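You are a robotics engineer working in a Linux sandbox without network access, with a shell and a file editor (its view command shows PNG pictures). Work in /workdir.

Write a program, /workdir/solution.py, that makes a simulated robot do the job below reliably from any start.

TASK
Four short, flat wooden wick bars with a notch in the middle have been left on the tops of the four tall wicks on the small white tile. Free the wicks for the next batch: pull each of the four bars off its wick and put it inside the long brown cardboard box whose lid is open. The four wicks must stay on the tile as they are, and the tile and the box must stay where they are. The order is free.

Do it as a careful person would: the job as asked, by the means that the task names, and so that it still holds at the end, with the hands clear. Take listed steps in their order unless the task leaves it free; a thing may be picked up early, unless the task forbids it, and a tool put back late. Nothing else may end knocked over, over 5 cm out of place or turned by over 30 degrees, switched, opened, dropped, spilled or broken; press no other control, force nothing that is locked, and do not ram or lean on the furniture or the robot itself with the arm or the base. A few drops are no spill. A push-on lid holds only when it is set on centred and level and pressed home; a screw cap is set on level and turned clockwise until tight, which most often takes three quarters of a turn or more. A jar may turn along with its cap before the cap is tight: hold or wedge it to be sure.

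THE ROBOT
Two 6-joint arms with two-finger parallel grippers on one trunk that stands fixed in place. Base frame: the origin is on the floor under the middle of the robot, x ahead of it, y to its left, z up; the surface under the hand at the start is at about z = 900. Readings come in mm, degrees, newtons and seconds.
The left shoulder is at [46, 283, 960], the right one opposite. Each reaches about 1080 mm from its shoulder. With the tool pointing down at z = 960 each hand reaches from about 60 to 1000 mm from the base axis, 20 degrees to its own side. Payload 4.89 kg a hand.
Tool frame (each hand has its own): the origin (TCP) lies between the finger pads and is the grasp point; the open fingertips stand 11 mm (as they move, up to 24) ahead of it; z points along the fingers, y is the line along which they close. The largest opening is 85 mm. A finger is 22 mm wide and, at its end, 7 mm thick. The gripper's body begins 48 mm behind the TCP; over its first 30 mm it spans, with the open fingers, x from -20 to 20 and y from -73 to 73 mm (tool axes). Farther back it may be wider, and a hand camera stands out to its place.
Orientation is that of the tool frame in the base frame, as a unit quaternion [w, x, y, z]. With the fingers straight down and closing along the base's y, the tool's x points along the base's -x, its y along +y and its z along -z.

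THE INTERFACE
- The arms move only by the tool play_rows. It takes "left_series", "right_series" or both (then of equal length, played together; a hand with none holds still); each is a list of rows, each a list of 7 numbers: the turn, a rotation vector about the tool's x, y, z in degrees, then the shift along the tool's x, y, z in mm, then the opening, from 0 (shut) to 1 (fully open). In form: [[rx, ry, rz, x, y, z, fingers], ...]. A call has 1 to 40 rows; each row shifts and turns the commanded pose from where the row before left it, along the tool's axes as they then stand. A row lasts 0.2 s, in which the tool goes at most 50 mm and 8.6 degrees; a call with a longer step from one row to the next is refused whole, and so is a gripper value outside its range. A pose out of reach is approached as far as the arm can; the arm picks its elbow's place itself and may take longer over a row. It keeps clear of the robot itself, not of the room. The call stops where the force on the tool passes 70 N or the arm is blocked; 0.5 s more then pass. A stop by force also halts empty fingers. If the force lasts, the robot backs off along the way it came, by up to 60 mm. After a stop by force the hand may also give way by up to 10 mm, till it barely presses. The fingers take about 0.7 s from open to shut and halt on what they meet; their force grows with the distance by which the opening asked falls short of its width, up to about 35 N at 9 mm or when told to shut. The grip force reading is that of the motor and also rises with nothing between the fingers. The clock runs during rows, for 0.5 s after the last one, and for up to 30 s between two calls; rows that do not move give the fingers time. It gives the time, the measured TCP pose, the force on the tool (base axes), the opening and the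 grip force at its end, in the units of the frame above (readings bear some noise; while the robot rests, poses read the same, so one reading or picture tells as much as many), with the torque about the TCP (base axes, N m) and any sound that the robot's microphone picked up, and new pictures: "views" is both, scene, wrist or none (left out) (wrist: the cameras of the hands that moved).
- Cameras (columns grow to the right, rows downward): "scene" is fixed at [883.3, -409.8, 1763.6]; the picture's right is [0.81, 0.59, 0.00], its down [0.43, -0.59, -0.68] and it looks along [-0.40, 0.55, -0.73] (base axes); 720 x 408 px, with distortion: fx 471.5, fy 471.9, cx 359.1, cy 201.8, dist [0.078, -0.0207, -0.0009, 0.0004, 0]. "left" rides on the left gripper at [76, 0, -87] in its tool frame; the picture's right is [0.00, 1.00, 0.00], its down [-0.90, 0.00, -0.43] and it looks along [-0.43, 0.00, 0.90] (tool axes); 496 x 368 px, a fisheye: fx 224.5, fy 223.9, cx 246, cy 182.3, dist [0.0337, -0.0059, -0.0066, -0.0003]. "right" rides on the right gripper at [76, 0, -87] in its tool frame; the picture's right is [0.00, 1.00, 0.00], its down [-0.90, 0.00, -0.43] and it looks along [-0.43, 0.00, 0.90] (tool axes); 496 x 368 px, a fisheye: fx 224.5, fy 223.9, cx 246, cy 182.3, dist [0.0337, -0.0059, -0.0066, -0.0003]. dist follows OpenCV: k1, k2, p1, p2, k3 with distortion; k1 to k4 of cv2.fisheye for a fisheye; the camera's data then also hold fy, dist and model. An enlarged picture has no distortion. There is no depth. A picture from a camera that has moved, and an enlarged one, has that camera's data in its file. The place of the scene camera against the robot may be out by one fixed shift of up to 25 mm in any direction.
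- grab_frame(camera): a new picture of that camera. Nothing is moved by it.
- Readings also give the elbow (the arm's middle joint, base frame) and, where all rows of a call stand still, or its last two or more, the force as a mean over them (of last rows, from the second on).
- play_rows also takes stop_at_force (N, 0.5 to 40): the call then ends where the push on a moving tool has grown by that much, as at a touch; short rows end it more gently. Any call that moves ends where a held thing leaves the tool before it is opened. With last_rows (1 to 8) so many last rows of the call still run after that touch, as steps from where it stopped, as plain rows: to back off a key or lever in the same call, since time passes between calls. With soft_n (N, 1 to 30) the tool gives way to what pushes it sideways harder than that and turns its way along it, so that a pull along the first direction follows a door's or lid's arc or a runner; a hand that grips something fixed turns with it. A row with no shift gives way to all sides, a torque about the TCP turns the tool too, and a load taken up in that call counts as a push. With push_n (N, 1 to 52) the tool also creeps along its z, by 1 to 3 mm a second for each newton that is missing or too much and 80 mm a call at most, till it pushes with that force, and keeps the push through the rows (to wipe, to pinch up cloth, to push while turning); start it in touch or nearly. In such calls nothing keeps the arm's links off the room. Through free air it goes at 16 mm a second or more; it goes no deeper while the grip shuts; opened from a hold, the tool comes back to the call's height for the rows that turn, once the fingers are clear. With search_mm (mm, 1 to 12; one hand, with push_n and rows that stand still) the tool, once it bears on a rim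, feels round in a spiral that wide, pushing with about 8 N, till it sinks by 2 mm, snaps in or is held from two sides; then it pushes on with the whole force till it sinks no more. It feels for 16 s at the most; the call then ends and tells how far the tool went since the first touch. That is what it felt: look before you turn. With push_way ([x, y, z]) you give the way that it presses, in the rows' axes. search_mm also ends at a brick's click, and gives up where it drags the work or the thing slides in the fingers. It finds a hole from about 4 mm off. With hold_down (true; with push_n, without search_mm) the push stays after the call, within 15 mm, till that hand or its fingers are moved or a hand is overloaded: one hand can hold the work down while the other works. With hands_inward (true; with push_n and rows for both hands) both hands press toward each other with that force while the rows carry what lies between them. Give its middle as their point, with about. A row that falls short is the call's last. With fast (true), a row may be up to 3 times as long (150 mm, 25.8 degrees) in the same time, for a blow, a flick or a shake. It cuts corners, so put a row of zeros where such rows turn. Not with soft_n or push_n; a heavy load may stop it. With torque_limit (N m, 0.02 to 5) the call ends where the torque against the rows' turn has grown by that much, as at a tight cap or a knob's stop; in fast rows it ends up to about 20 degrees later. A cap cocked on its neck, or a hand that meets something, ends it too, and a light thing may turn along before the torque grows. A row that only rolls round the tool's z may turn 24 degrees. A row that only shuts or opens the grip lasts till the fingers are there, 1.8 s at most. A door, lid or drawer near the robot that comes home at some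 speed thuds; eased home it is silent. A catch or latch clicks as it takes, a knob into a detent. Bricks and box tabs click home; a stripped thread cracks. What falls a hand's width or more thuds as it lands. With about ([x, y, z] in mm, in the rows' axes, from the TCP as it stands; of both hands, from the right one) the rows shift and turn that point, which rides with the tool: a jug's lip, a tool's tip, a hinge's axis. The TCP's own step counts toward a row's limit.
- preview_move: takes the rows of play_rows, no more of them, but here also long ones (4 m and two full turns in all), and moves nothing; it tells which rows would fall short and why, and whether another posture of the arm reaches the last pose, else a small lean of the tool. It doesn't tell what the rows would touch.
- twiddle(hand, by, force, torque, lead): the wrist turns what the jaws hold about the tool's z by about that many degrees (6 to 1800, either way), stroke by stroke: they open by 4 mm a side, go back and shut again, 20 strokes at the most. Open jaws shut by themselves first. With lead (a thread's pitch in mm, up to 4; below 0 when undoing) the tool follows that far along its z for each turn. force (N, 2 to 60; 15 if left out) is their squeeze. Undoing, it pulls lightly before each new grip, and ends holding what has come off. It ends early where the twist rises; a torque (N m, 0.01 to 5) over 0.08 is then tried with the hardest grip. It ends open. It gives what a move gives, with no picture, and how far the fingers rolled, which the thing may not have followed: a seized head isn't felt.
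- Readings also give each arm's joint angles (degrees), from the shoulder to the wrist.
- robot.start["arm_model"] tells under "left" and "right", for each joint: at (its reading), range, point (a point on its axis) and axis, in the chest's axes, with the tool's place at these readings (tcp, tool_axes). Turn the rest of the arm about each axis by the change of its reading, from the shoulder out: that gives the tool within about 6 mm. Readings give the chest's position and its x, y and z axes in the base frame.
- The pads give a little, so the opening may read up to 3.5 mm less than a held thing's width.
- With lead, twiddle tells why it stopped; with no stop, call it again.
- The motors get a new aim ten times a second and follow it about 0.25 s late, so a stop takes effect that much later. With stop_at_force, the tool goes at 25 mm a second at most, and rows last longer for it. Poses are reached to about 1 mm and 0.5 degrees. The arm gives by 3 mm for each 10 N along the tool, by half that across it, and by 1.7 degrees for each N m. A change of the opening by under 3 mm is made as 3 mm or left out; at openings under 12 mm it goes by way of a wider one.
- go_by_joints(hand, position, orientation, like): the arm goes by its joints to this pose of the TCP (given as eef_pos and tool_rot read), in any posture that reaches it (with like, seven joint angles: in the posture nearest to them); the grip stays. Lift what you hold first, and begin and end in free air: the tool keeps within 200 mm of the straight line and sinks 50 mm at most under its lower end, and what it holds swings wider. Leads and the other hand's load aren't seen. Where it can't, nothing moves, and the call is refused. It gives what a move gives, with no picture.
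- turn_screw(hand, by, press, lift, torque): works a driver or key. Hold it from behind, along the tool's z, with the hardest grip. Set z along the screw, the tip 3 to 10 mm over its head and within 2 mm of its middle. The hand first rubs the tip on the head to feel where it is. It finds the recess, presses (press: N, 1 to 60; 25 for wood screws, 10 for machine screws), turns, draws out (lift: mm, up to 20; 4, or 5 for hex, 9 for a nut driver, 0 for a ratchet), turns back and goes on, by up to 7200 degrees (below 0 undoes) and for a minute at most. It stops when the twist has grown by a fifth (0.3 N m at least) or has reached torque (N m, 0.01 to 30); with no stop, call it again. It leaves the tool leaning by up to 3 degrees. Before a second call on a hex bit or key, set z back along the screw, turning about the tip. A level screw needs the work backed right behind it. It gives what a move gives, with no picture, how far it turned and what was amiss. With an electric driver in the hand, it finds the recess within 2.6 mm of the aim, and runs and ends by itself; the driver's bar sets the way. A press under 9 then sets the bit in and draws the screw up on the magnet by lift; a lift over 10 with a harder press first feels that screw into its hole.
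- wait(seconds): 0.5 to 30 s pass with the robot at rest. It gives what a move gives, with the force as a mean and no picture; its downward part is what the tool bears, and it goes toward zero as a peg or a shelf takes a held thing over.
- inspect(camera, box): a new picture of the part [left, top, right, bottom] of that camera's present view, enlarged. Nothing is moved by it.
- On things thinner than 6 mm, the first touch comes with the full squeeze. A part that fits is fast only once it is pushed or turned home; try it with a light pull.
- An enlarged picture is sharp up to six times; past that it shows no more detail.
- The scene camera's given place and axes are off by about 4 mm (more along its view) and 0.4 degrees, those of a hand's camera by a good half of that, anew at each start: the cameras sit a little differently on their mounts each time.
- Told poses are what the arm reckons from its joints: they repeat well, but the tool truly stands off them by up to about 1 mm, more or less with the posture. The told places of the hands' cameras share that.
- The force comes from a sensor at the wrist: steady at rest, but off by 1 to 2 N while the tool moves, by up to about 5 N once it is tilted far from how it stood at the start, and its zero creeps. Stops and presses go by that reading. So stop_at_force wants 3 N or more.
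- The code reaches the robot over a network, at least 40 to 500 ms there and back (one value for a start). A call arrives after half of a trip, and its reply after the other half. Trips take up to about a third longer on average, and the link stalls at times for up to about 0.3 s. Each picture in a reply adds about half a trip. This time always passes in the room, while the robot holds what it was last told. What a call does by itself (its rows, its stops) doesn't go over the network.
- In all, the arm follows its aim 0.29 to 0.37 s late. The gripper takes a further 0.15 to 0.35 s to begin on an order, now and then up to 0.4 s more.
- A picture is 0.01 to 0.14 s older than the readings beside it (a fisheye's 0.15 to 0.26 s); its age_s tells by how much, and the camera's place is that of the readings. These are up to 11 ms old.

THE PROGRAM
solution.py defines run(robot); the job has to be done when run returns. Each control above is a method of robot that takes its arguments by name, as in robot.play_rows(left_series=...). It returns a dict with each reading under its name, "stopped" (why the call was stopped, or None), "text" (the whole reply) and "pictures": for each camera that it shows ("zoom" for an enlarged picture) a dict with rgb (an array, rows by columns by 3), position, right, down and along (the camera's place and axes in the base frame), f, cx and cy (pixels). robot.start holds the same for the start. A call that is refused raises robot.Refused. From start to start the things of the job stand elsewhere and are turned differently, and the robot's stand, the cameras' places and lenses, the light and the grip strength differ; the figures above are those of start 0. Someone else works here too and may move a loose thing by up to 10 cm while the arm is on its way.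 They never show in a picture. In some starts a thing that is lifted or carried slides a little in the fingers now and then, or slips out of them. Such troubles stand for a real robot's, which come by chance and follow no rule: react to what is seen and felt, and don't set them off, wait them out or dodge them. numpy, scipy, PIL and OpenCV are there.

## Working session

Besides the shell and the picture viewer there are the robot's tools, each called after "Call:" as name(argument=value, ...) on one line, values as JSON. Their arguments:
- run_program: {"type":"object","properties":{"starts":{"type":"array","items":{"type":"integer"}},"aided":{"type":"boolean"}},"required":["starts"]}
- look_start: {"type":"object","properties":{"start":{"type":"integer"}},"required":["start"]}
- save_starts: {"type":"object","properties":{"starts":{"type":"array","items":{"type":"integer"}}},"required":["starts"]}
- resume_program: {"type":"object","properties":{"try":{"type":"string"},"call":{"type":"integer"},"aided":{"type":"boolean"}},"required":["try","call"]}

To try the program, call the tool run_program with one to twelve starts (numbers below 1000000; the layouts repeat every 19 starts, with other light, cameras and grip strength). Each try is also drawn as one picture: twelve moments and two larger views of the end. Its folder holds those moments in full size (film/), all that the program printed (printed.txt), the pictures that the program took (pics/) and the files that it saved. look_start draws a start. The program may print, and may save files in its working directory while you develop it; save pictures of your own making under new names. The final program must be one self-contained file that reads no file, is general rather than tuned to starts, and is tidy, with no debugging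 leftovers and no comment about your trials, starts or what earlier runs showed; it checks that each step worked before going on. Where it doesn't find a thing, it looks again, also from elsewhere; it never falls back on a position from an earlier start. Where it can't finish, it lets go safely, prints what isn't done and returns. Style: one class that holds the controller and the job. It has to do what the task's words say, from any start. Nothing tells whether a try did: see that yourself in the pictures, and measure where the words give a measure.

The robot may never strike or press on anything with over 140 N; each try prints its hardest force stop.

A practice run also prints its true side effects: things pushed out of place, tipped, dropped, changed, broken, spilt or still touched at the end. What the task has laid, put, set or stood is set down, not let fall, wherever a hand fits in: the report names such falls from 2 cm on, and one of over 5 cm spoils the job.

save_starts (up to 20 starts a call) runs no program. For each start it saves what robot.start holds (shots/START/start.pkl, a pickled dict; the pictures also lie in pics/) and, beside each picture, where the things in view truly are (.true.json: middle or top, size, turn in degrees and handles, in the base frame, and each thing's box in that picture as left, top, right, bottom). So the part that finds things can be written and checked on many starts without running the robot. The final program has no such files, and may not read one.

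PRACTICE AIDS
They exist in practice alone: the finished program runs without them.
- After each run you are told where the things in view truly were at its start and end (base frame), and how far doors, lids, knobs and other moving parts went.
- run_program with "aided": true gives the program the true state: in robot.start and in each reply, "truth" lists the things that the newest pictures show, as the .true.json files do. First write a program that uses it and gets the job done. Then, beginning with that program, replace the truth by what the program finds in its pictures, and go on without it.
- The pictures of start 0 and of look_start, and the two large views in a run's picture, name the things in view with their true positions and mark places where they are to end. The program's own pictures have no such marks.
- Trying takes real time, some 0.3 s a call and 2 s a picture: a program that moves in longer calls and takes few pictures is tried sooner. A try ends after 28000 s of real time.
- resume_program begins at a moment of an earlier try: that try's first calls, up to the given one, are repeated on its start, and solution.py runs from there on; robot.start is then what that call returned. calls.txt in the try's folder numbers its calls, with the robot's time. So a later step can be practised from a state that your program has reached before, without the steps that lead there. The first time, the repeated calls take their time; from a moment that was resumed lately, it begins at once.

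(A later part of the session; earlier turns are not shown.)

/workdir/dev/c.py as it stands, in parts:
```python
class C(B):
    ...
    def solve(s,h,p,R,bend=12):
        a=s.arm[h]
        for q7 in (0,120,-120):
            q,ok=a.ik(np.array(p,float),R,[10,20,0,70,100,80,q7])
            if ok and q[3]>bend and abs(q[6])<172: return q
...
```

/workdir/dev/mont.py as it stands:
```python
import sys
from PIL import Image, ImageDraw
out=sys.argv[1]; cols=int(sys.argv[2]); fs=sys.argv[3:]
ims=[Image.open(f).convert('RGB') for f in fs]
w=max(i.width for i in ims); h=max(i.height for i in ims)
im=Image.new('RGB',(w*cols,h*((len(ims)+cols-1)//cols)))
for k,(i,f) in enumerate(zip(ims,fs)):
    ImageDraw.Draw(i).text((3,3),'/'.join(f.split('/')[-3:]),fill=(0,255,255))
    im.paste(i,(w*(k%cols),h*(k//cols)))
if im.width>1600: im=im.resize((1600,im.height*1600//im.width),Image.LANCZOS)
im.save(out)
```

View /workdir/runs/010_start1/film.png

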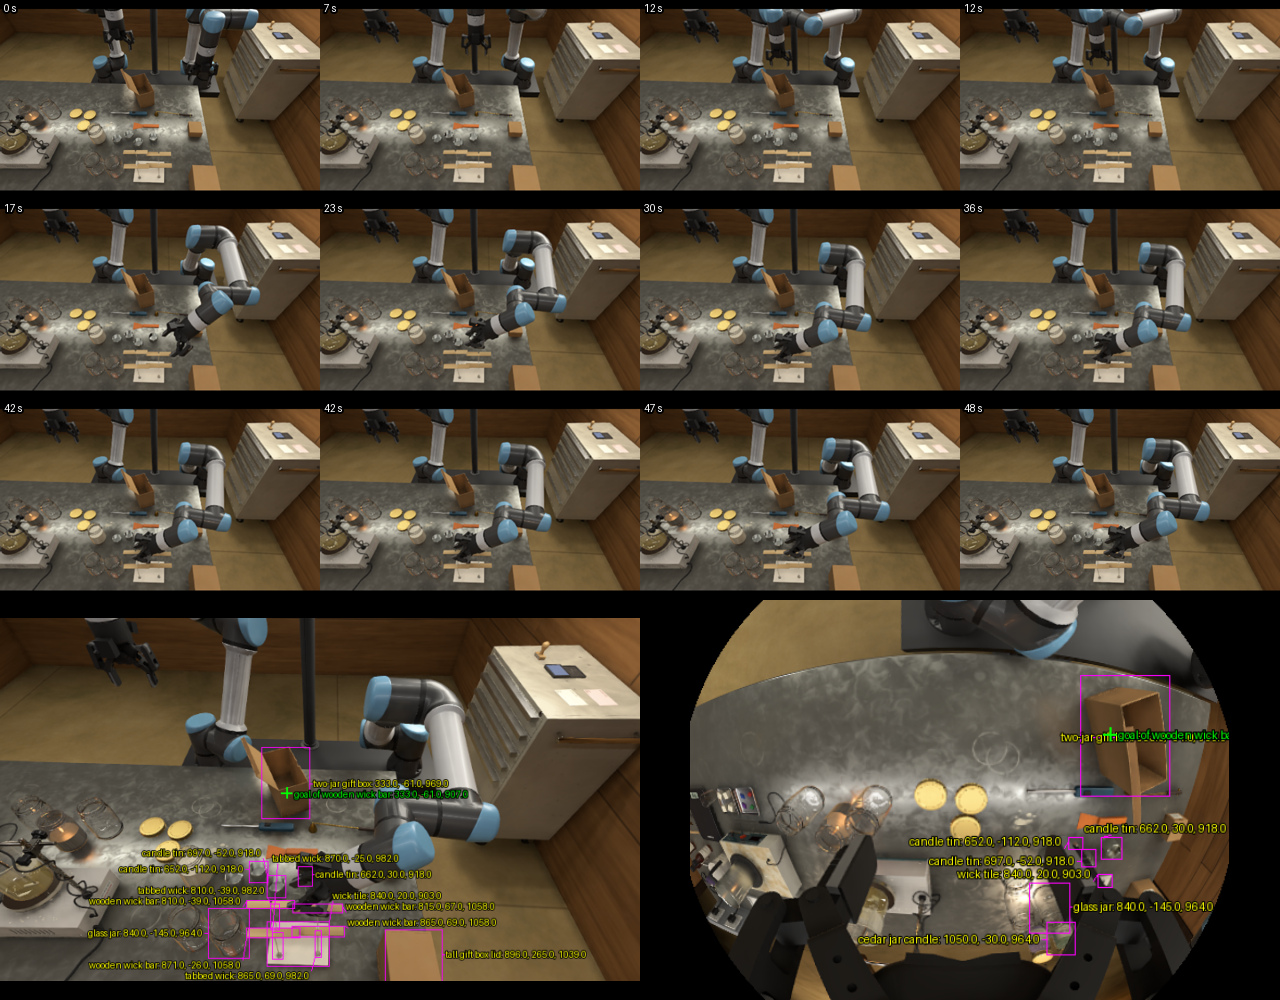

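```bash
cd /workdir; cat > /tmp/a.py <<'E'
import pickle,numpy as np
for k in (1,6,11,13,16,17):
    d=pickle.load(open(f'runs/010_start{k}/data.pkl','rb'))
    s=d['meta'][0]['state']; st=d['start']
    print(k,s['right_eef_pos'],s['right_joint angles'],s['right_elbow'],'| start',st['right_eef_pos'],st['right_elbow'],st['left_elbow'])
for i in range(19):
    s=pickle.load(open(f'shots/{i}/start.pkl','rb'))
    print(i,s['left_eef_pos'],s['left_elbow'],s['left_joint angles'][:2],s['right_eef_pos'],s['right_elbow'],s['right_joint angles'][:2],s['chest position'])
print(d['start'].keys()); print(d['meta'][1]['pic'].keys()); print(d['meta'][2]['pic'].keys())
E
python3 /tmp/a.py; python3 dev/mont.py /tmp/m.png 3 shots/{0,1,2,3,4,5,6,7,8}/pics/000_scene.png
```

```text
1 [334.7, -422.6, 1324.8] [-30.3, -25.3, 0.0, 80.7, 55.1, 89.4, -30.6] [-92.9, -322.0, 1344.0] | start [359.7, -146.5, 1306.4] [-7.1, -440.9, 1379.0] [23.8, 414.9, 1382.9]
6 [329.7, -480.0, 1329.9] [-41.6, -24.8, 0.0, 79.6, 54.7, 90.0, -41.6] [-69.0, -295.9, 1345.9] | start [452.0, -142.4, 1228.8] [38.0, -419.8, 1384.1] [-16.0, 443.9, 1377.0]
11 [329.7, -479.7, 1330.9] [-41.6, -24.8, 0.0, 79.4, 54.6, 89.9, -41.6] [-69.1, -296.1, 1345.9] | start [386.3, -35.0, 1229.3] [59.0, -412.2, 1385.1] [-30.9, 401.0, 1375.0]
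13 [346.6, -429.4, 1314.2] [-30.3, -24.8, 0.0, 82.5, 57.8, 89.4, -30.4] [-90.0, -324.0, 1345.9] | start [443.8, -165.7, 1229.1] [17.9, -425.1, 1383.0] [29.2, 415.0, 1383.9]
16 [335.4, -422.5, 1321.4] [-30.0, -25.5, 0.0, 81.4, 55.7, 89.6, -30.1] [-94.9, -321.9, 1344.1] | start [370.2, -116.4, 1276.9] [8.0, -438.0, 1382.1] [-63.9, 448.9, 1366.1]
17 [330.2, -479.9, 1329.6] [-41.5, -24.8, 0.0, 79.7, 54.8, 90.0, -41.5] [-68.9, -297.1, 1345.8] | start [376.2, -93.1, 1228.7] [15.0, -437.0, 1382.0] [-25.9, 425.0, 1376.1]
0 [507.0, 239.1, 1229.1] [40.0, 415.0, 1384.9] [5.9, -2.6] [372.4, -109.0, 1295.7] [21.0, -431.9, 1383.0] [27.2, -5.5] [0.0, -0.1, 959.9]
1 [497.6, 258.5, 1229.1] [23.8, 414.9, 1382.9] [3.5, -4.8] [359.7, -146.5, 1306.4] [-7.1, -440.9, 1379.0] [23.2, -9.4] [-0.1, -0.0, 959.9]
2 [352.7, 161.3, 1337.1] [-8.0, 439.1, 1378.9] [21.4, -9.6] [495.4, -261.8, 1228.9] [21.2, -415.1, 1383.1] [3.1, -5.3] [0.1, 0.0, 960.1]
3 [441.2, 174.6, 1229.3] [11.2, 425.9, 1382.1] [15.6, -6.6] [495.1, -263.9, 1229.0] [20.0, -415.0, 1383.1] [2.9, -5.4] [0.0, 0.2, 960.1]
4 [339.6, 187.8, 1305.8] [-49.0, 448.0, 1370.0] [18.0, -15.4] [359.7, -144.9, 1328.4] [2.1, -437.0, 1380.9] [23.2, -8.1] [0.0, 0.1, 959.9]
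5 [423.5, 367.0, 1281.9] [-52.9, 385.9, 1367.9] [-13.1, -16.1] [456.2, -130.1, 1228.8] [48.2, -416.9, 1385.1] [20.4, -1.4] [0.1, -0.1, 959.8]
6 [356.2, 153.6, 1302.0] [-16.0, 443.9, 1377.0] [22.3, -10.8] [452.0, -142.4, 1228.8] [38.0, -419.8, 1384.1] [19.1, -2.8] [0.0, 0.1, 959.9]
7 [363.7, 134.0, 1270.8] [-8.8, 444.0, 1379.1] [24.5, -9.9] [375.5, -98.6, 1285.2] [26.1, -429.9, 1383.8] [28.2, -4.7] [0.1, -0.0, 960.0]
8 [479.8, 288.3, 1229.2] [-2.1, 413.0, 1380.0] [-0.2, -8.4] [369.7, -117.6, 1283.2] [7.7, -438.1, 1381.9] [26.1, -7.3] [-0.1, 0.0, 959.9]
9 [395.3, 261.3, 1300.4] [-46.9, 421.0, 1371.0] [4.1, -14.6] [383.8, -58.0, 1259.9] [50.0, -418.0, 1384.8] [32.2, -1.0] [-0.0, -0.1, 960.1]
10 [475.6, 297.4, 1255.2] [-2.9, 411.1, 1380.0] [-1.6, -8.5] [370.1, -116.3, 1283.3] [10.1, -436.9, 1382.1] [26.4, -7.0] [-0.0, -0.1, 960.1]
11 [448.7, 336.1, 1271.5] [-30.9, 401.0, 1375.0] [-7.5, -12.6] [386.3, -35.0, 1229.3] [59.0, -412.2, 1385.1] [34.3, 0.5] [0.2, -0.0, 960.1]
12 [418.1, 223.6, 1260.5] [-24.8, 427.1, 1376.2] [9.5, -11.6] [378.1, -85.6, 1228.7] [21.1, -434.0, 1382.9] [29.5, -5.4] [-0.2, 0.0, 959.9]
13 [500.3, 252.1, 1229.2] [29.2, 415.0, 1383.9] [4.4, -4.1] [443.8, -165.7, 1229.1] [17.9, -425.1, 1383.0] [16.6, -5.7] [-0.2, -0.0, 960.0]
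14 [428.0, 361.8, 1293.3] [-44.8, 389.9, 1371.1] [-12.2, -14.8] [384.4, -51.0, 1228.4] [48.1, -418.9, 1385.0] [32.9, -1.3] [-0.1, 0.1, 960.0]
15 [423.3, 214.3, 1262.6] [-15.9, 427.1, 1378.1] [10.8, -10.3] [377.2, -90.4, 1228.4] [18.0, -435.9, 1382.9] [29.1, -6.0] [0.0, -0.1, 960.2]
16 [331.5, 201.2, 1303.3] [-63.9, 448.9, 1366.1] [16.2, -17.4] [370.2, -116.4, 1276.9] [8.0, -438.0, 1382.1] [26.4, -7.3] [0.1, 0.0, 960.1]
17 [411.4, 236.9, 1294.3] [-25.9, 425.0, 1376.1] [7.7, -11.7] [376.2, -93.1, 1228.7] [15.0, -437.0, 1382.0] [28.8, -6.4] [0.0, -0.1, 960.0]
18 [339.3, 187.4, 1321.2] [-41.0, 446.0, 1372.0] [18.1, -14.2] [382.7, -65.1, 1228.6] [38.1, -424.9, 1384.0] [31.5, -2.9] [0.1, -0.1, 960.1]
dict_keys(['stopped', 'text', 'clock', 'left_eef_pos', 'left_tool_rot', 'left_force', 'left_torque', 'left_finger_gap', 'left_gripper_force', 'left_joint angles', 'left_elbow', 'right_eef_pos', 'right_tool_rot', 'right_force', 'right_torque', 'right_finger_gap', 'right_gripper_force', 'right_joint angles', 'right_elbow', 'chest position', 'chest axes', 'truth', 'pictures', 'arm_model'])
dict_keys(['position', 'right', 'down', 'along', 'f', 'cx', 'cy', 'fy', 'dist', 'model', 'age_s', 'rgb'])
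dict_keys(['position', 'right', 'down', 'along', 'f', 'cx', 'cy', 'age_s', 'rgb'])
```

View /tmp/m.png

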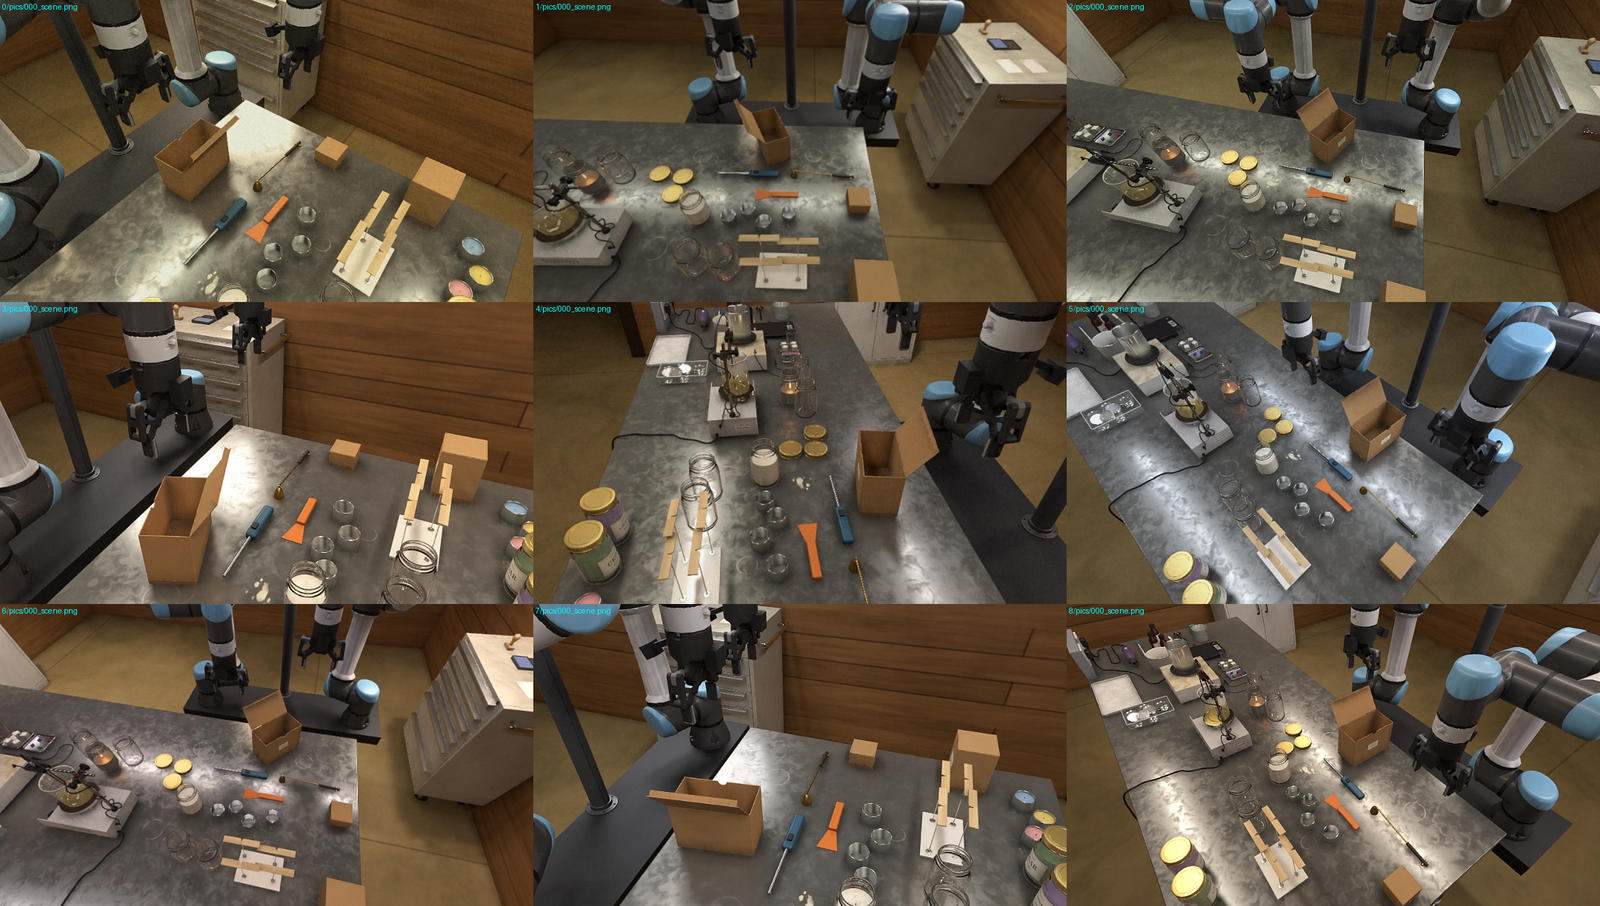

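```bash
cd /workdir; cat > /tmp/a.py <<'E'
import pickle,numpy as np,cv2
rows=[]
for k in (1,6,11,13,16,17):
    d=pickle.load(open(f'runs/010_start{k}/data.pkl','rb'))
    m={x['tag']:x for x in d['meta']}
    p=m['C']['pic']; print(k,p['f'],p['cx'],p['cy'],m['C']['state']['left_finger_gap'])
    rows.append(cv2.resize(p['rgb'][150:400,110:380],None,fx=2,fy=2,interpolation=cv2.INTER_CUBIC))
im=np.vstack([np.hstack(rows[:3]),np.hstack(rows[3:])])
cv2.imwrite('/tmp/m.png',(255*(im[...,::-1]/255.)**0.7).astype(np.uint8))
E
python3 /tmp/a.py
```

```text
1 397.9 247.8 152.8 41.6
6 397.9 247.8 152.8 42.1
11 397.9 247.8 152.8 41.9
13 397.9 247.8 152.8 42.4
16 397.9 247.8 152.8 42.4
17 397.9 247.8 152.8 42.3
```

View /tmp/m.png

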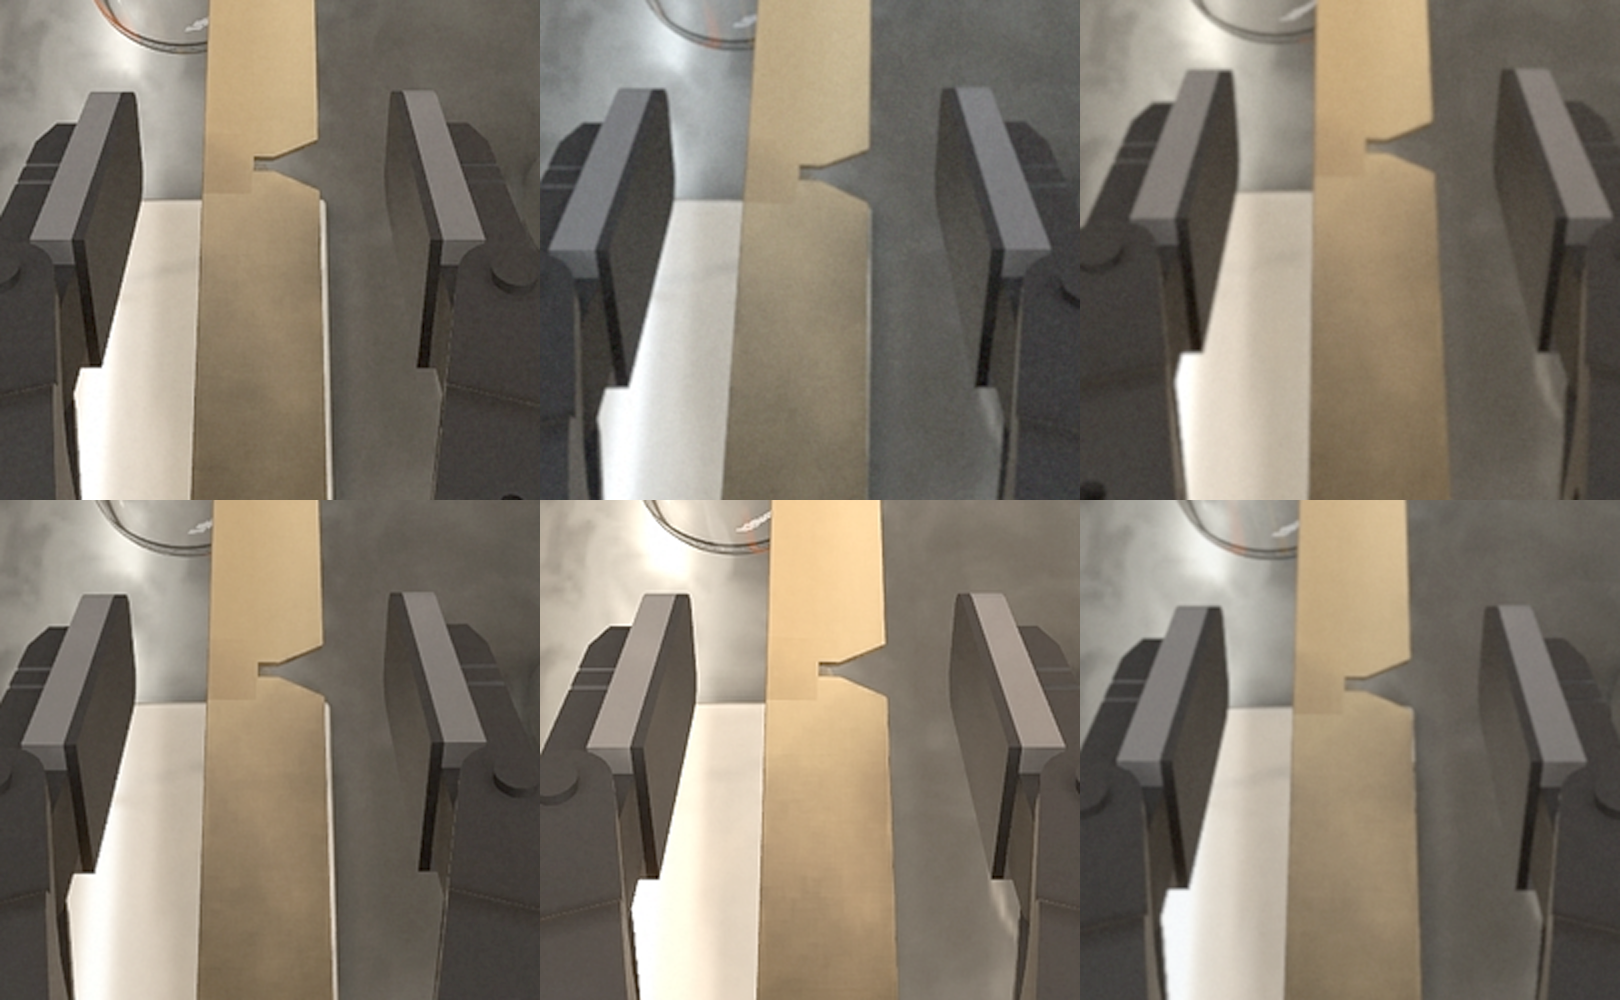

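```bash
cd /workdir; cat > dev/v.py <<'E'
import cv2
import numpy as np
from scipy.spatial.transform import Rotation

X, Y, Z = np.eye(3)
TABLE = 900.0
WICK_TOP = 158.0
BAR = np.array([18.0, 110.0, 3.0])
BAR_OUTLINE = np.array([[9, -55], [9, 55], [-9, 55], [-9, 4.8], [-2.2, 1], [1, 1], [1, -1], [-2.2, -1],
                        [-9, -4.8], [-9, -55]], float)
BOX = np.array([190.0, 100.0, 138.0])


def unit(v):
    return np.asarray(v, float) / np.linalg.norm(v)


def turn(axis, degrees):
    return Rotation.from_rotvec(unit(axis) * degrees, degrees=True).as_matrix()


def prism(outline, low, high):
    """The faces of an upright prism."""
    a, b = (np.column_stack([outline, np.full(len(outline), z)]) for z in (low, high))
    return [a, b] + [np.array([a[i - 1], a[i], b[i], b[i - 1]]) for i in range(len(outline))]


def corners(xs, ys, zs):
    return np.array([[x, y, z] for x in xs for y in ys for z in zs], float)


def project(cam, points):
    """Pixels of points in a pinhole, distorted or fisheye picture."""
    d = np.asarray(points, float) - cam['position']
    depth = np.maximum(d @ cam['along'], 1.0)
    x, y = d @ cam['right'] / depth, d @ cam['down'] / depth
    scale, k = 1.0, cam.get('dist')
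    if cam.get('model') == 'fisheye':
        r = np.hypot(x, y) + 1e-9
        t = np.arctan(r)
        scale = t * np.polyval([*k[3::-1], 1], t * t) / r
    elif k is not None:
        scale = np.polyval([k[4], k[1], k[0], 1], np.minimum(x * x + y * y, 1.2))
    return np.stack([cam['cx'] + cam['f'] * x * scale, cam['cy'] + cam.get('fy', cam['f']) * y * scale], -1)


def sample(image, pixels):
    pixels = np.clip(pixels, -5, 5000).astype(np.float32)
    return cv2.remap(image, pixels[..., 0], pixels[..., 1], cv2.INTER_LINEAR, borderValue=0)


def ramp(v, zero, one):
    return np.clip((v - zero) / (one - zero), 0, 1)


def inside(polygon, pixels):
    a, b = polygon[None], np.roll(polygon, 1, 0)[None]
    u, v = pixels[:, :1], pixels[:, 1:]
    crossing = a[..., 0] + (v - a[..., 1]) * (b[..., 0] - a[..., 0]) / (b[..., 1] - a[..., 1] + 1e-12)
    return np.sum(((a[..., 1] > v) != (b[..., 1] > v)) & (u < crossing), 1) % 2 == 1


def develop(picture):
    """A picture with its colour cast taken out and the maps that the searches use."""
    look = {k: np.array(v, float) if k in ('position', 'right', 'down', 'along') else v for k, v in picture.items()}
    image = cv2.GaussianBlur(picture['rgb'].astype(np.float32), (0, 0), 0.7)
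    some = image[::3, ::3].reshape(-1, 3)
    some = some[(some.min(1) > 25) & (some.max(1) < 240)]
    tint = np.log(some[:, 0] / some[:, 2])
    grey = some[np.abs(tint - np.percentile(tint, 20)) < 0.08].mean(0)
    red, green, blue = np.moveaxis(image * (grey.mean() / grey), 2, 0)
    warmth, yellow = (red - blue) / (red + 8), green / (red + 1)
    look['light'] = (red + green + blue) / 3
    look['warm'] = red - blue
    look['wood'] = ramp(warmth, .08, .2) * ramp(warmth, .62, .5) * ramp(yellow, .68, .76) * ramp(yellow, 1.02, .97) * ramp(red, 45, 80)
    look['card'] = ramp(warmth, .2, .38) * ramp(yellow, .5, .58) * ramp(yellow, .9, .83)
    look['free'] = (cv2.blur(image.max(2), (5, 5)) > 4).astype(np.float32)
    return look


def tip(gap):
    return np.sqrt(57 ** 2 - (gap / 2 - 6) ** 2) - 32.8


def hand_hulls(gap):
    t = tip(gap)
    hulls = [corners((-22, 22), (-45, 45), (-70, -46))]
    for side in (1, -1):
        hulls.append(corners((-12, 12), (gap / 2 - 1, gap / 2 + 15), (t - 39, t + 1)) * [1, side, 1])
        hulls.append(np.vstack([corners((-19, 19), (gap / 2 + 5, gap / 2 + 34), [t - 40]),
                                corners((-20, 20), (6, 74), [-62])]) * [1, side, 1])
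    return hulls


def blank(look, cam, hulls):
    for hull in hulls:
        pixels = np.clip(project(cam, hull), -3000, 3000).astype(np.int32)
        cv2.fillConvexPoly(look['free'], cv2.convexHull(pixels), 0)


def bar_faces(p):
    R = bar_axes(p)
    return [f @ R.T + p[:3] for f in prism(BAR_OUTLINE, -1.5, 1.5)]


def bar_axes(p):
    return Rotation.from_euler('ZXY', p[3:6], degrees=True).as_matrix()


def fit_outline(looks, layer, faces_of, start, prior, spread, reaches, spacing=2.5, debug=None):
    """Fits a model's silhouette to the steps of a map in one or more looks. Gives the values and the share of the outline found."""
    p, spread = np.array(start, float), np.array(spread, float)
    faces = faces_of(p)
    first = np.cumsum([0] + [len(f) for f in faces])
    vertices, edges = np.vstack(faces), {}
    for begin, face in zip(first, faces):
        for i in range(len(face)):
            key = tuple(sorted(map(tuple, np.round(face[[i - 1, i]], 2))))
            edges[key] = (begin + (i - 1) % len(face), begin + i)
    a, b, t = [], [], []
    for i, j in edges.values():
        n = int(np.linalg.norm(vertices[i] - vertices[j]) / spacing - .5)
        a, b, t = a + [i] * n, b + [j] * n, t + [(k + 1) / (n + 1) for k in range(n)]
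    t = np.array(t)[:, None]

    def points(values):
        v = np.vstack(faces_of(values))
        return v[a] * (1 - t) + v[b] * t, v[b] - v[a]

    for reach in reaches:
        P, along = points(p)
        moved = [points(p + 1e-3 * e)[0] for e in np.eye(len(p))]
        slopes, misses, weights, visible = [], [], [], 0
        for look in looks:
            uv = project(look, P)
            tangent = project(look, P + 1e-3 * along) - uv
            tangent /= np.linalg.norm(tangent, axis=1, keepdims=True) + 1e-12
            normal = tangent[:, ::-1] * [1, -1]
            polygons = [project(look, f) for f in faces_of(p)]
            ahead, behind = (np.any([inside(q, uv + s * normal) for q in polygons], 0) for s in (.05, -.05))
            normal[ahead] *= -1
            mm = look['f'] / np.median(np.linalg.norm(P - look['position'], axis=1))
            span = max(3, int(reach * mm))
            offsets = np.arange(-span - 3, span + 4)
            grid = uv[:, None] + offsets[:, None] * normal[:, None]
            profile = np.mean([sample(look[layer], grid + s * tangent[:, None]) for s in (-1.5, 0, 1.5)], 0)
            free = sample(look['free'], grid) > .99
            step = profile[:, :-4] + profile[:, 1:-3] - profile[:, 3:-1] - profile[:, 4:]
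            step *= free[:, :-4] & free[:, 4:]
            best = 1 + np.argmax(step[:, 1:-1] * np.exp(-.5 * (offsets[3:-3] / span) ** 2), 1)
            before, peak, after = (step[np.arange(len(P)), best + d] for d in (-1, 0, 1))
            miss = offsets[2:-2][best] + np.clip((after - before) / (2 * (2 * peak - before - after) + 1e-6), -1, 1)
            use = (ahead != behind) & free[:, span + 1] & free[:, span + 5]
            if use.sum() < 6:
                continue
            visible += use.sum()
            strong = max(np.percentile(peak[use], 75), .3 * np.percentile(look[layer], 99), 1e-3)
            weights.append(ramp(peak[use], .15 * strong, .6 * strong) * min(1, mm / 3) ** 2)
            misses.append(miss[use] / mm)
            slopes.append(np.column_stack([np.sum((project(look, m) - uv) * normal, 1)[use] for m in moved]) / 1e-3 / mm)
            if debug is not None: debug.append((look, uv[use], (uv + miss[:, None] * normal)[use], weights[-1]))
        if not visible:
            return p, 0.0
        J, miss, weight = np.vstack(slopes), np.concatenate(misses), np.concatenate(weights)
        d = np.zeros(len(p))
        for width in (reach, reach / 2, reach / 3, reach / 4, reach / 4):
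            w = weight / (1 + ((miss - J @ d) / width) ** 2) ** 2 / (.3 + reach / 2) ** 2
            d = np.linalg.solve(J.T @ (J * w[:, None]) + np.diag(spread ** -2), J.T @ (w * miss) + (prior - p) / spread ** 2)
        p = p + d
    return p, np.sum((weight > 0) & (np.abs(miss - J @ d) < reaches[-1] / 2)) / visible


def plan_view(look, layer, centre, half, height, cell):
    xs, ys = (np.arange(c - h, c + h, cell) for c, h in zip(centre, half))
    grid = np.stack(np.broadcast_arrays(xs[None], ys[:, None], height), -1)
    pixels = project(look, grid)
    free = sample(look['free'], pixels)
    return sample(look[layer], pixels) * free, free, grid


def spot_bars(look, centre, half, height, cell=1.0, count=6):
    """Bar-shaped patches of wood on a level plane, best first, as (score, pose)."""
    wood, free, grid = plan_view(look, 'wood', centre, half, height, cell)
    wood = wood + .35 * (1 - free)
    u, v = np.meshgrid(*[np.arange(-64, 65, cell)] * 2)
    best, heading = np.full(wood.shape, -9.0), np.zeros(wood.shape)
    for angle in range(0, 360, 3):
        c, s = np.cos(np.radians(angle)), np.sin(np.radians(angle))
        x, y = c * u + s * v, np.abs(c * v - s * u)
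        notch = (x > -9) & (x < -3) & (y < -.4 * x)
        parts = ((1, (abs(x) < 8) & (y < 51) & ~notch), (-1, (abs(x) > 11) & (abs(x) < 17) & (y < 50)),
                 (-.3, notch), (-.2, (abs(x) < 8) & (y > 57) & (y < 63)))
        kernel = sum(w * m / max(m.sum(), 1) for w, m in parts).astype(np.float32)
        score = cv2.filter2D(wood, -1, kernel, borderType=cv2.BORDER_CONSTANT)
        heading[score > best] = angle
        best = np.maximum(best, score)
    found = []
    while len(found) < count and best.max() > .3:
        at = np.unravel_index(np.argmax(best), best.shape)
        pose = np.array([*grid[at], heading[at], 0, 0])
        found.append((best[at], pose))
        local = np.abs((grid - pose[:3]) @ bar_axes(pose))
        best[(local[..., 0] < 15) & (local[..., 1] < 75)] = -9
    return found
E
cat > dev/t1.py <<'E'
import sys,pickle,json,time; sys.path.insert(0,'dev')
from v import *
np.set_printoptions(precision=1,suppress=True,linewidth=200)
def truth(k):
    seen={}
    for c in ['scene','left','right']:
        for t in json.load(open(f'shots/{k%19}/pics/000_{c}.true.json'))['things']: seen[(t['name'],tuple(t['centre']))]=t
    return list(seen.values())
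if __name__=='__main__':
  for k in range(19):
    s=pickle.load(open(f'shots/{k}/start.pkl','rb'))
    look=develop(s['pictures']['scene']); t0=time.time()
    f=spot_bars(look,(700,0),(480,600),1059,2.0,8)
    T=np.array([t['centre'] for t in truth(k) if t['name']=='wooden wick bar'])
    print(k,T.mean(0)[:2],round(time.time()-t0,1),' '.join(f"{sc:.2f}({p[0]-T.mean(0)[0]:.0f},{p[1]-T.mean(0)[1]:.0f},{p[3]:.0f})" for sc,p in f))
E
python3 dev/t1.py
```

```text
0 [840.2  67.8] 1.4 0.64(34,-50,0) 0.53(-490,50,0) 0.46(-484,-46,183) 0.45(-442,482,204) 0.43(-28,-66,0) 0.42(-568,-64,0) 0.41(-474,422,15) 0.40(-292,-8,0)
1 [840.2  17.8] 1.4 0.60(-280,74,171) 0.57(4,52,0) 0.56(10,-46,0) 0.46(-266,-610,276) 0.42(-490,-16,120) 0.41(-566,-50,114) 0.40(-46,52,0) 0.39(-54,-60,3)
2 [890.2  17.8] 1.4 0.73(26,58,0) 0.63(30,-38,0) 0.48(-278,82,0) 0.46(-24,58,0) 0.44(-30,-54,3) 0.32(-586,-32,156)
3 [940.2  17.8] 1.4 0.64(-458,-80,18) 0.48(-292,-84,0) 0.48(174,-72,351) 0.38(-102,78,90) 0.35(-26,-68,0) 0.31(-304,82,270) 0.30(-20,62,0)
4 [840.2 117.8] 1.4 0.90(-26,56,0) 0.75(-34,-50,0) 0.71(24,58,357) 0.60(-420,-194,342) 0.59(30,-40,357) 0.39(-330,162,0) 0.38(-492,-276,261) 0.31(-66,-650,183)
5 [840.2 167.8] 1.4 0.65(22,68,0) 0.60(-28,68,0) 0.57(28,-28,0) 0.43(-302,158,0) 0.39(-32,-46,0) 0.39(-294,-698,324) 0.32(-578,-668,306) 0.32(254,-742,348)
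6 [940.2  67.8] 1.4 0.63(10,56,0) 0.57(14,-40,0) 0.53(-290,114,0) 0.35(-584,44,312) 0.33(-52,-54,0) 0.32(-40,60,0) 0.31(-274,-364,33)
7 [890.2  67.8] 1.4 0.47(-338,-34,0) 0.38(-40,-40,180) 0.38(-444,-122,21) 0.35(22,-30,177) 0.35(-140,142,90) 0.33(148,138,90) 0.32(-534,-162,96) 0.31(-600,-106,99)
8 [840.2 117.8] 1.4 0.69(28,52,0) 0.55(-22,52,0) 0.41(212,-80,312) 0.40(36,-46,180) 0.38(236,-106,9) 0.37(-284,132,0) 0.36(-592,-212,0) 0.33(-32,-58,0)
9 [840.2 167.8] 1.4 0.79(30,28,0) 0.68(-20,26,0) 0.65(36,-68,0) 0.47(-24,-86,0) 0.44(-300,148,0) 0.35(-582,-244,138) 0.32(-570,-294,213)
10 [840.2 117.8] 1.4 0.60(40,-32,0) 0.56(34,66,0) 0.42(-16,68,0) 0.39(-262,-362,318) 0.36(-582,-20,312) 0.33(-86,-670,276) 0.32(-614,424,0) 0.31(-26,-46,0)
11 [940.2 217.8] 1.4 0.76(18,-54,0) 0.40(14,50,180) 0.38(-292,12,0) 0.37(-420,-206,270) 0.36(-36,46,0) 0.34(-46,-68,6) 0.31(-670,376,273)
12 [890.2 167.8] 1.4 0.52(38,-22,0) 0.50(-24,-36,3) 0.46(-20,98,0) 0.36(-660,-340,0) 0.33(-230,-92,42) 0.31(-654,-476,6) 0.31(-422,-128,237)
13 [840.2  17.8] 1.4 0.84(30,-28,3) 0.52(-536,-84,186) 0.50(-188,-56,0) 0.48(-32,-46,3) 0.46(-552,-8,198) 0.42(-26,72,0) 0.39(24,78,180) 0.35(-516,-130,261)
14 [840.2 217.8] 1.5 0.47(-462,-338,357) 0.44(-22,-66,180) 0.40(-460,-248,0) 0.38(40,-54,0) 0.34(-540,-288,0) 0.33(-540,-366,171) 0.32(-518,-422,252)
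15 [840.2 167.8] 1.5 0.74(34,60,0) 0.48(-274,98,0) 0.43(40,-40,180) 0.42(-16,58,0) 0.41(-456,-276,309) 0.40(194,-154,0) 0.36(-22,-54,3) 0.34(-596,-128,324)
16 [840.2 117.8] 1.5 0.73(38,46,0) 0.62(-12,44,0) 0.53(-298,112,0) 0.41(46,-52,180) 0.41(-294,188,0) 0.39(222,-90,312) 0.36(248,-116,9) 0.36(-520,-128,144)
17 [940.2 117.8] 1.5 0.71(14,-60,0) 0.65(8,38,0) 0.61(-276,48,171) 0.49(-490,-308,117) 0.40(-42,38,0) 0.38(-572,-132,294) 0.38(-48,-78,3) 0.35(34,-126,219)
18 [890.2 167.8] 1.4 0.69(20,-24,0) 0.56(-42,-38,0) 0.44(-316,52,0) 0.41(-36,80,0) 0.35(-478,-104,102) 0.34(-632,-234,294) 0.33(-558,-112,90)
```

```bash
cd /workdir; cat > /tmp/a.py <<'E'
import sys; sys.path.insert(0,'dev')
from t1 import *
out=[]
for k in (0,3,7,12,14,10):
    s=pickle.load(open(f'shots/{k}/start.pkl','rb')); look=develop(s['pictures']['scene'])
    T=np.array([t['centre'] for t in truth(k) if t['name']=='wooden wick bar']).mean(0)
    for c in range(3): look[c]=look['rgb'][...,c].astype(np.float32)
    rgb=np.dstack([plan_view(look,c,T[:2],(130,170),1059,1.)[0] for c in (2,1,0)])
    w=plan_view(look,'wood',T[:2],(130,170),1059,1.)[0]; w2=plan_view(look,'warm',T[:2],(130,170),1059,1.)[0]
    out.append(np.vstack([rgb,np.dstack([w*255]*3),np.dstack([w2*2.5]*3)]))
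cv2.imwrite('/tmp/m.png',np.hstack(out).clip(0,255).astype(np.uint8))
E
python3 /tmp/a.py
```

```text
(no output)
```

View /tmp/m.png

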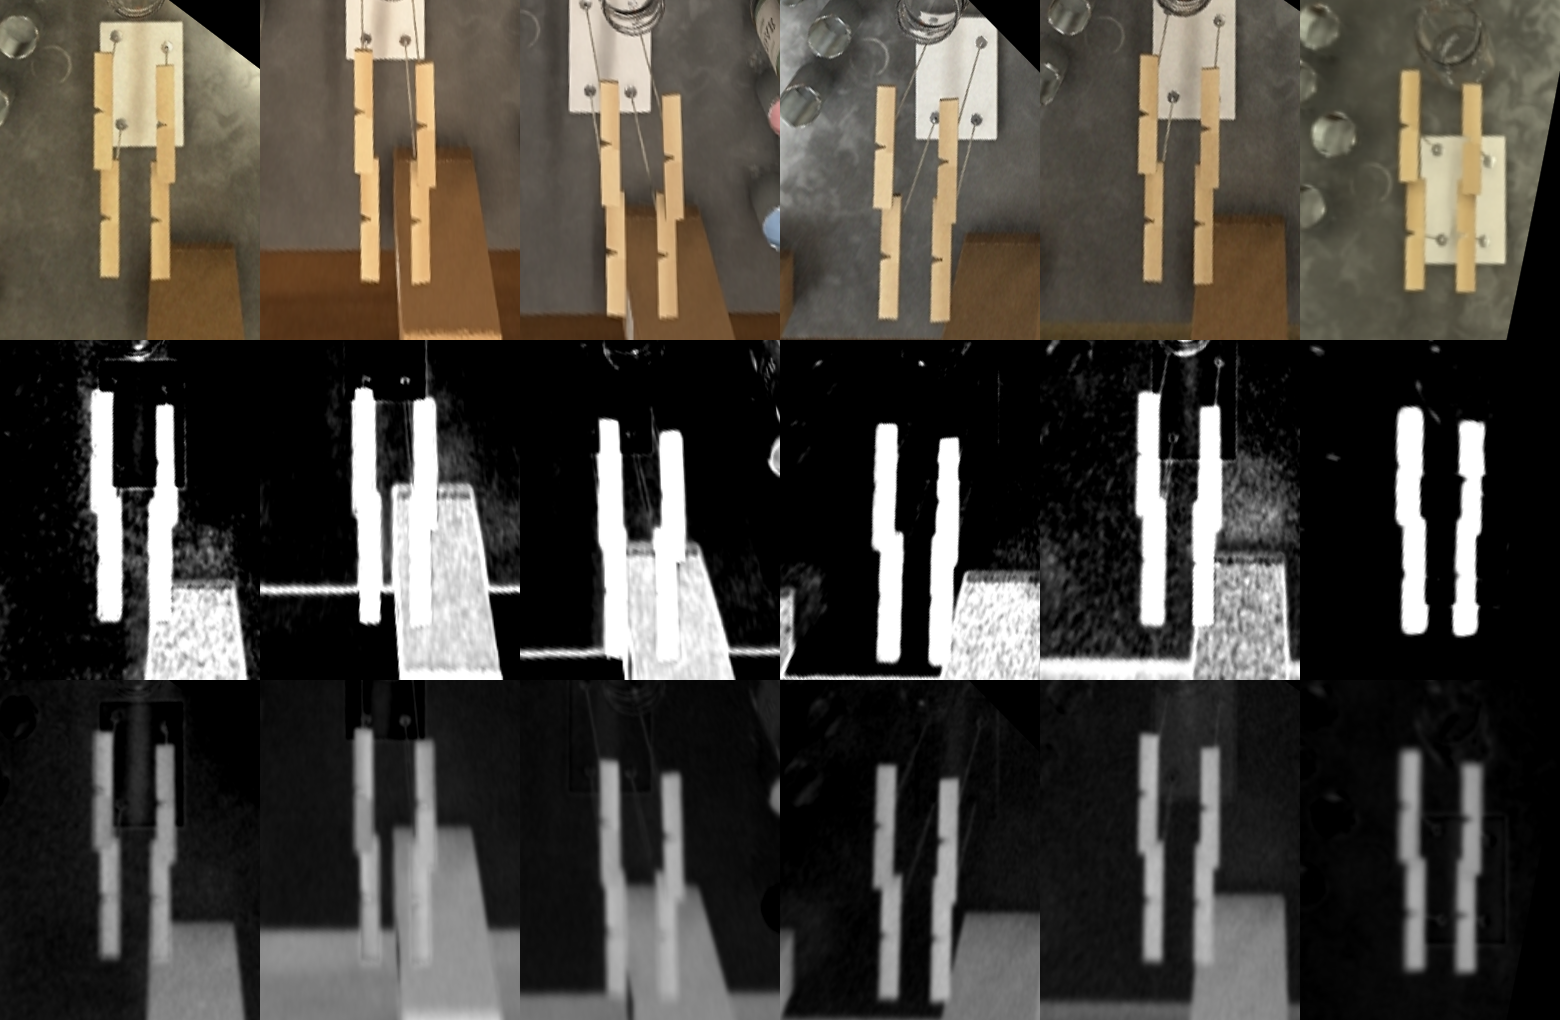

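```bash
cd /workdir; python3 - <<'E'
import re
s=open('dev/v.py').read()
old=[l for l in s.split('\n') if "look['wood']" in l][0]
s=s.replace(old,"    look['wood'] = np.clip((red - blue) / .28, 0, red) * ramp(warmth, .6, .42) * ramp(yellow, .68, .78) * ramp(yellow, 1.02, .97)")
s=s.replace("    wood = wood + .35 * (1 - free)\n","")
s=s.replace("""        score = cv2.filter2D(wood, -1, kernel, borderType=cv2.BORDER_CONSTANT)
""","""        score, level = (cv2.filter2D(wood, -1, k, borderType=cv2.BORDER_CONSTANT) for k in (kernel, np.maximum(kernel, 0)))
        score /= np.maximum(level, .8 * bright)
""")
s=s.replace("    u, v = np.meshgrid","    bright = max(np.percentile(wood, 99.7), 60)\n    u, v = np.meshgrid")
open('dev/v.py','w').write(s)
E
python3 dev/t1.py
```

```text
0 [840.2  67.8] 2.8 0.65(34,-48,0) 0.58(-28,-62,0) 0.49(-490,50,0) 0.47(-20,48,0) 0.43(30,50,0) 0.39(-486,-40,3)
1 [840.2  17.8] 2.8 0.53(-54,-58,0) 0.53(-46,50,0) 0.47(10,-46,0) 0.45(4,52,0) 0.34(-284,76,354) 0.31(-266,-608,270)
2 [890.2  17.8] 2.7 0.64(-24,56,0) 0.62(-30,-52,0) 0.62(26,58,0) 0.60(32,-38,0) 0.30(-276,114,0)
3 [940.2  17.8] 2.8 0.51(-458,-82,18) 0.49(-22,56,0) 0.49(174,-72,354) 0.47(-28,-66,0) 0.38(34,-46,0) 0.34(28,52,0)
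4 [840.2 117.8] 2.8 0.87(-26,56,0) 0.76(-34,-52,0) 0.69(24,58,357) 0.67(30,-40,357) 0.35(-422,-206,345)
5 [840.2 167.8] 2.8 0.58(-34,-40,0) 0.58(28,-28,0) 0.44(-28,68,0) 0.36(22,70,0) 0.33(-304,156,0)
6 [940.2  67.8] 2.7 0.55(-46,-54,0) 0.53(-40,54,0) 0.48(16,-40,0) 0.47(10,56,0)
7 [890.2  67.8] 2.7 0.46(-40,-28,0) 0.42(24,-26,177) 0.40(-36,82,0) 0.40(166,-124,348) 0.35(16,86,0) 0.34(-534,-162,276) 0.32(-618,-172,276)
8 [840.2 117.8] 2.7 0.60(-20,50,0) 0.58(36,-44,0) 0.57(28,52,0) 0.57(-28,-58,0) 0.43(-248,-332,171) 0.42(240,-100,186) 0.39(240,-24,0) 0.36(-284,144,0)
9 [840.2 167.8] 2.7 0.69(30,28,0) 0.67(38,-70,0) 0.61(-24,-84,0) 0.59(-20,26,0) 0.39(-302,148,0) 0.31(-220,258,243)
10 [840.2 117.8] 2.6 0.55(40,-32,0) 0.55(-22,-46,0) 0.54(-16,64,0) 0.51(34,66,0) 0.46(-262,-362,318) 0.31(-280,-348,354)
11 [940.2 217.8] 2.6 0.59(18,-54,0) 0.55(-42,-66,0) 0.54(-36,40,0) 0.52(14,44,0) 0.34(-236,-418,81)
12 [890.2 167.8] 2.6 0.60(-26,-26,3) 0.55(-20,86,0) 0.52(36,-10,3) 0.47(30,90,3) 0.35(-178,-110,0) 0.30(42,-86,6) 0.30(26,262,0)
13 [840.2  17.8] 2.7 0.82(30,-28,3) 0.59(-32,-44,3) 0.54(-28,68,0) 0.52(24,70,0) 0.51(-188,-56,0) 0.38(-480,-20,12)
14 [840.2 217.8] 2.7 0.50(-22,-58,0) 0.46(-18,52,0) 0.46(32,54,0) 0.38(38,-44,0)
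15 [840.2 167.8] 2.7 0.62(34,60,0) 0.57(-16,58,0) 0.56(-22,-52,0) 0.55(40,-38,0) 0.43(196,-122,180) 0.31(-274,100,0) 0.31(212,-168,33)
16 [840.2 117.8] 2.7 0.62(38,46,0) 0.61(-12,44,0) 0.55(44,-50,0) 0.52(-18,-64,0) 0.40(-296,148,0) 0.36(252,-136,0) 0.32(246,-14,15)
17 [940.2 117.8] 2.8 0.62(14,-60,0) 0.60(8,38,0) 0.57(-50,-74,3) 0.57(-42,36,0) 0.37(-280,50,354)
18 [890.2 167.8] 2.6 0.59(-42,-38,0) 0.56(-36,72,0) 0.52(20,-24,0) 0.50(14,74,0) 0.34(184,-54,135)
```

```bash
cd /workdir; cat > dev/t2.py <<'E'
import sys; sys.path.insert(0,'dev')
from t1 import *
def pose(st,h='left'):
    w,x,y,z=st[h+'_tool_rot']; return np.array(st[h+'_eef_pos']),Rotation.from_quat([x,y,z,w]).as_matrix()
def handcam(look,st):
    p,R=pose(st); c=dict(look); c['position']=R.T@(look['position']-p)
    for k in('right','down','along'): c[k]=R.T@look[k]
    return c
def strips(gap,a=1.6,b=6.7,L=37.5):
    t=tip(gap); q=np.array([[11,gap/2+a,t-L],[11,gap/2+b,t-L],[11,gap/2+b,t],[11,gap/2+a,t]])
    return [q,q*[1,-1,1]]
def draw(dbg,n,sc=2):
    ims=[]
    for look,uv,hit,w in dbg[-n:]:
        im=look['rgb'][...,::-1].astype(float); im[look['free']<.5]=im[look['free']<.5]*.7+[60,0,0]
        im=cv2.resize(im.astype(np.uint8),None,fx=sc,fy=sc,interpolation=cv2.INTER_CUBIC)
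        for a,b,c in zip(uv,hit,w):
            cv2.circle(im,tuple(((a+.5)*sc-.5).round().astype(int).tolist()),1,(0,0,255),-1)
            if c>0: cv2.circle(im,tuple(((b+.5)*sc-.5).round().astype(int).tolist()),1,(0,255,0),-1)
        ims.append(im)
    return ims
if __name__=='__main__':
  ims=[]
  np.set_printoptions(precision=2)
  for k in (1,6,11,13,16,17):
    d=pickle.load(open(f'runs/010_start{k}/data.pkl','rb')); m={x['tag']:x for x in d['meta']}
    for tag,gap in (('A',42),('B',42),('C',42),('pads',85)):
        c=handcam(develop(m[tag]['pic']),m[tag]['state']); dbg=[]
        p,q=fit_outline([c],'light',lambda p:[f-p[:3] for f in strips(gap+p[5],1.6,6.7+p[3],37.5+p[4])],np.zeros(6),np.zeros(6),[4,4,4,1,2,.01],(4,2,1,.6,.6),1.0,dbg)
        print(k,tag,c['position'],p,round(q,2))
        if tag=='C': ims+=[draw(dbg,1,3)[0][450:1100,330:1140]]
  cv2.imwrite('/tmp/m.png',cv2.resize(np.vstack([np.hstack(ims[:3]),np.hstack(ims[3:])]),None,fx=.66,fy=.66,interpolation=cv2.INTER_AREA))
E
python3 dev/t2.py
```

```text
1 A [ 76.83  -0.1  -86.72] [ 1.36  2.37 -2.9  -0.01 -0.72 -0.  ] 0.84
1 B [ 76.97   0.37 -86.67] [ 1.25  2.03 -2.94  0.   -0.74 -0.  ] 0.85
1 C [ 76.77   0.37 -86.89] [ 1.44  2.06 -2.77 -0.   -0.69 -0.  ] 0.86
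1 pads [ 76.72   0.62 -87.14] [ 0.65  1.67 -1.8  -0.05 -0.45 -0.  ] 0.86
6 A [ 76.29   0.44 -87.23] [-3.44  1.34  3.41  0.04  0.85  0.  ] 0.77
6 B [ 76.43   0.62 -87.24] [-3.38  1.16  3.45  0.05  0.86  0.  ] 0.82
6 C [ 76.35   0.75 -87.16] [-3.41  1.06  3.37  0.04  0.84  0.  ] 0.82
6 pads [ 76.38   0.72 -87.05] [-3.67  1.05  3.6   0.04  0.9   0.  ] 0.8
11 A [ 77.4   -1.07 -86.55] [-5.22 -0.58  1.56  0.08  0.09  0.  ] 0.76
11 B [ 77.58  -0.7  -86.77] [-5.38 -0.91  0.01  0.08 -0.48  0.  ] 0.86
11 C [ 77.49  -0.75 -86.59] [-5.28 -0.91 -0.53  0.07 -0.14  0.  ] 0.83
11 pads [ 77.51  -0.56 -86.57] [-5.28 -1.06  2.65  0.12  0.27  0.  ] 0.84
13 A [ 76.16   0.91 -87.92] [ 0.99  1.59 -0.07 -0.09 -0.02 -0.  ] 0.79
13 B [ 76.03   0.75 -87.83] [ 1.12  2.01 -0.73 -0.1  -0.06 -0.  ] 0.8
13 C [ 75.93   1.02 -87.35] [ 1.21  1.54 -0.94 -0.09 -0.23 -0.  ] 0.8
13 pads [ 75.64   0.83 -87.73] [ 1.99  1.75 -0.4  -0.04 -0.11 -0.  ] 0.85
16 A [ 75.74  -0.41 -88.3 ] [-0.14 -0.5   1.72 -0.09  0.43  0.  ] 0.77
16 B [ 75.38  -0.43 -87.65] [ 0.23 -0.57  1.19 -0.1   0.31  0.  ] 0.82
16 C [ 75.74  -0.25 -87.84] [-0.12 -0.64  1.33 -0.09  0.33  0.  ] 0.81
16 pads [ 75.45  -0.67 -87.89] [ 0.51 -0.3   1.11 -0.04  0.28  0.  ] 0.81
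17 A [ 76.36  -0.53 -87.24] [ 2.06  1.28  0.33 -0.    0.08 -0.  ] 0.82
17 B [ 76.64  -0.17 -87.23] [ 1.79  0.89  0.28  0.01  0.07 -0.  ] 0.83
17 C [ 76.13  -0.56 -86.88] [ 2.29  1.08 -0.04  0.02 -0.01 -0.  ] 0.84
17 pads [ 76.7   -0.2  -87.03] [ 2.07  0.85  0.02  0.06  0.   -0.  ] 0.83
```

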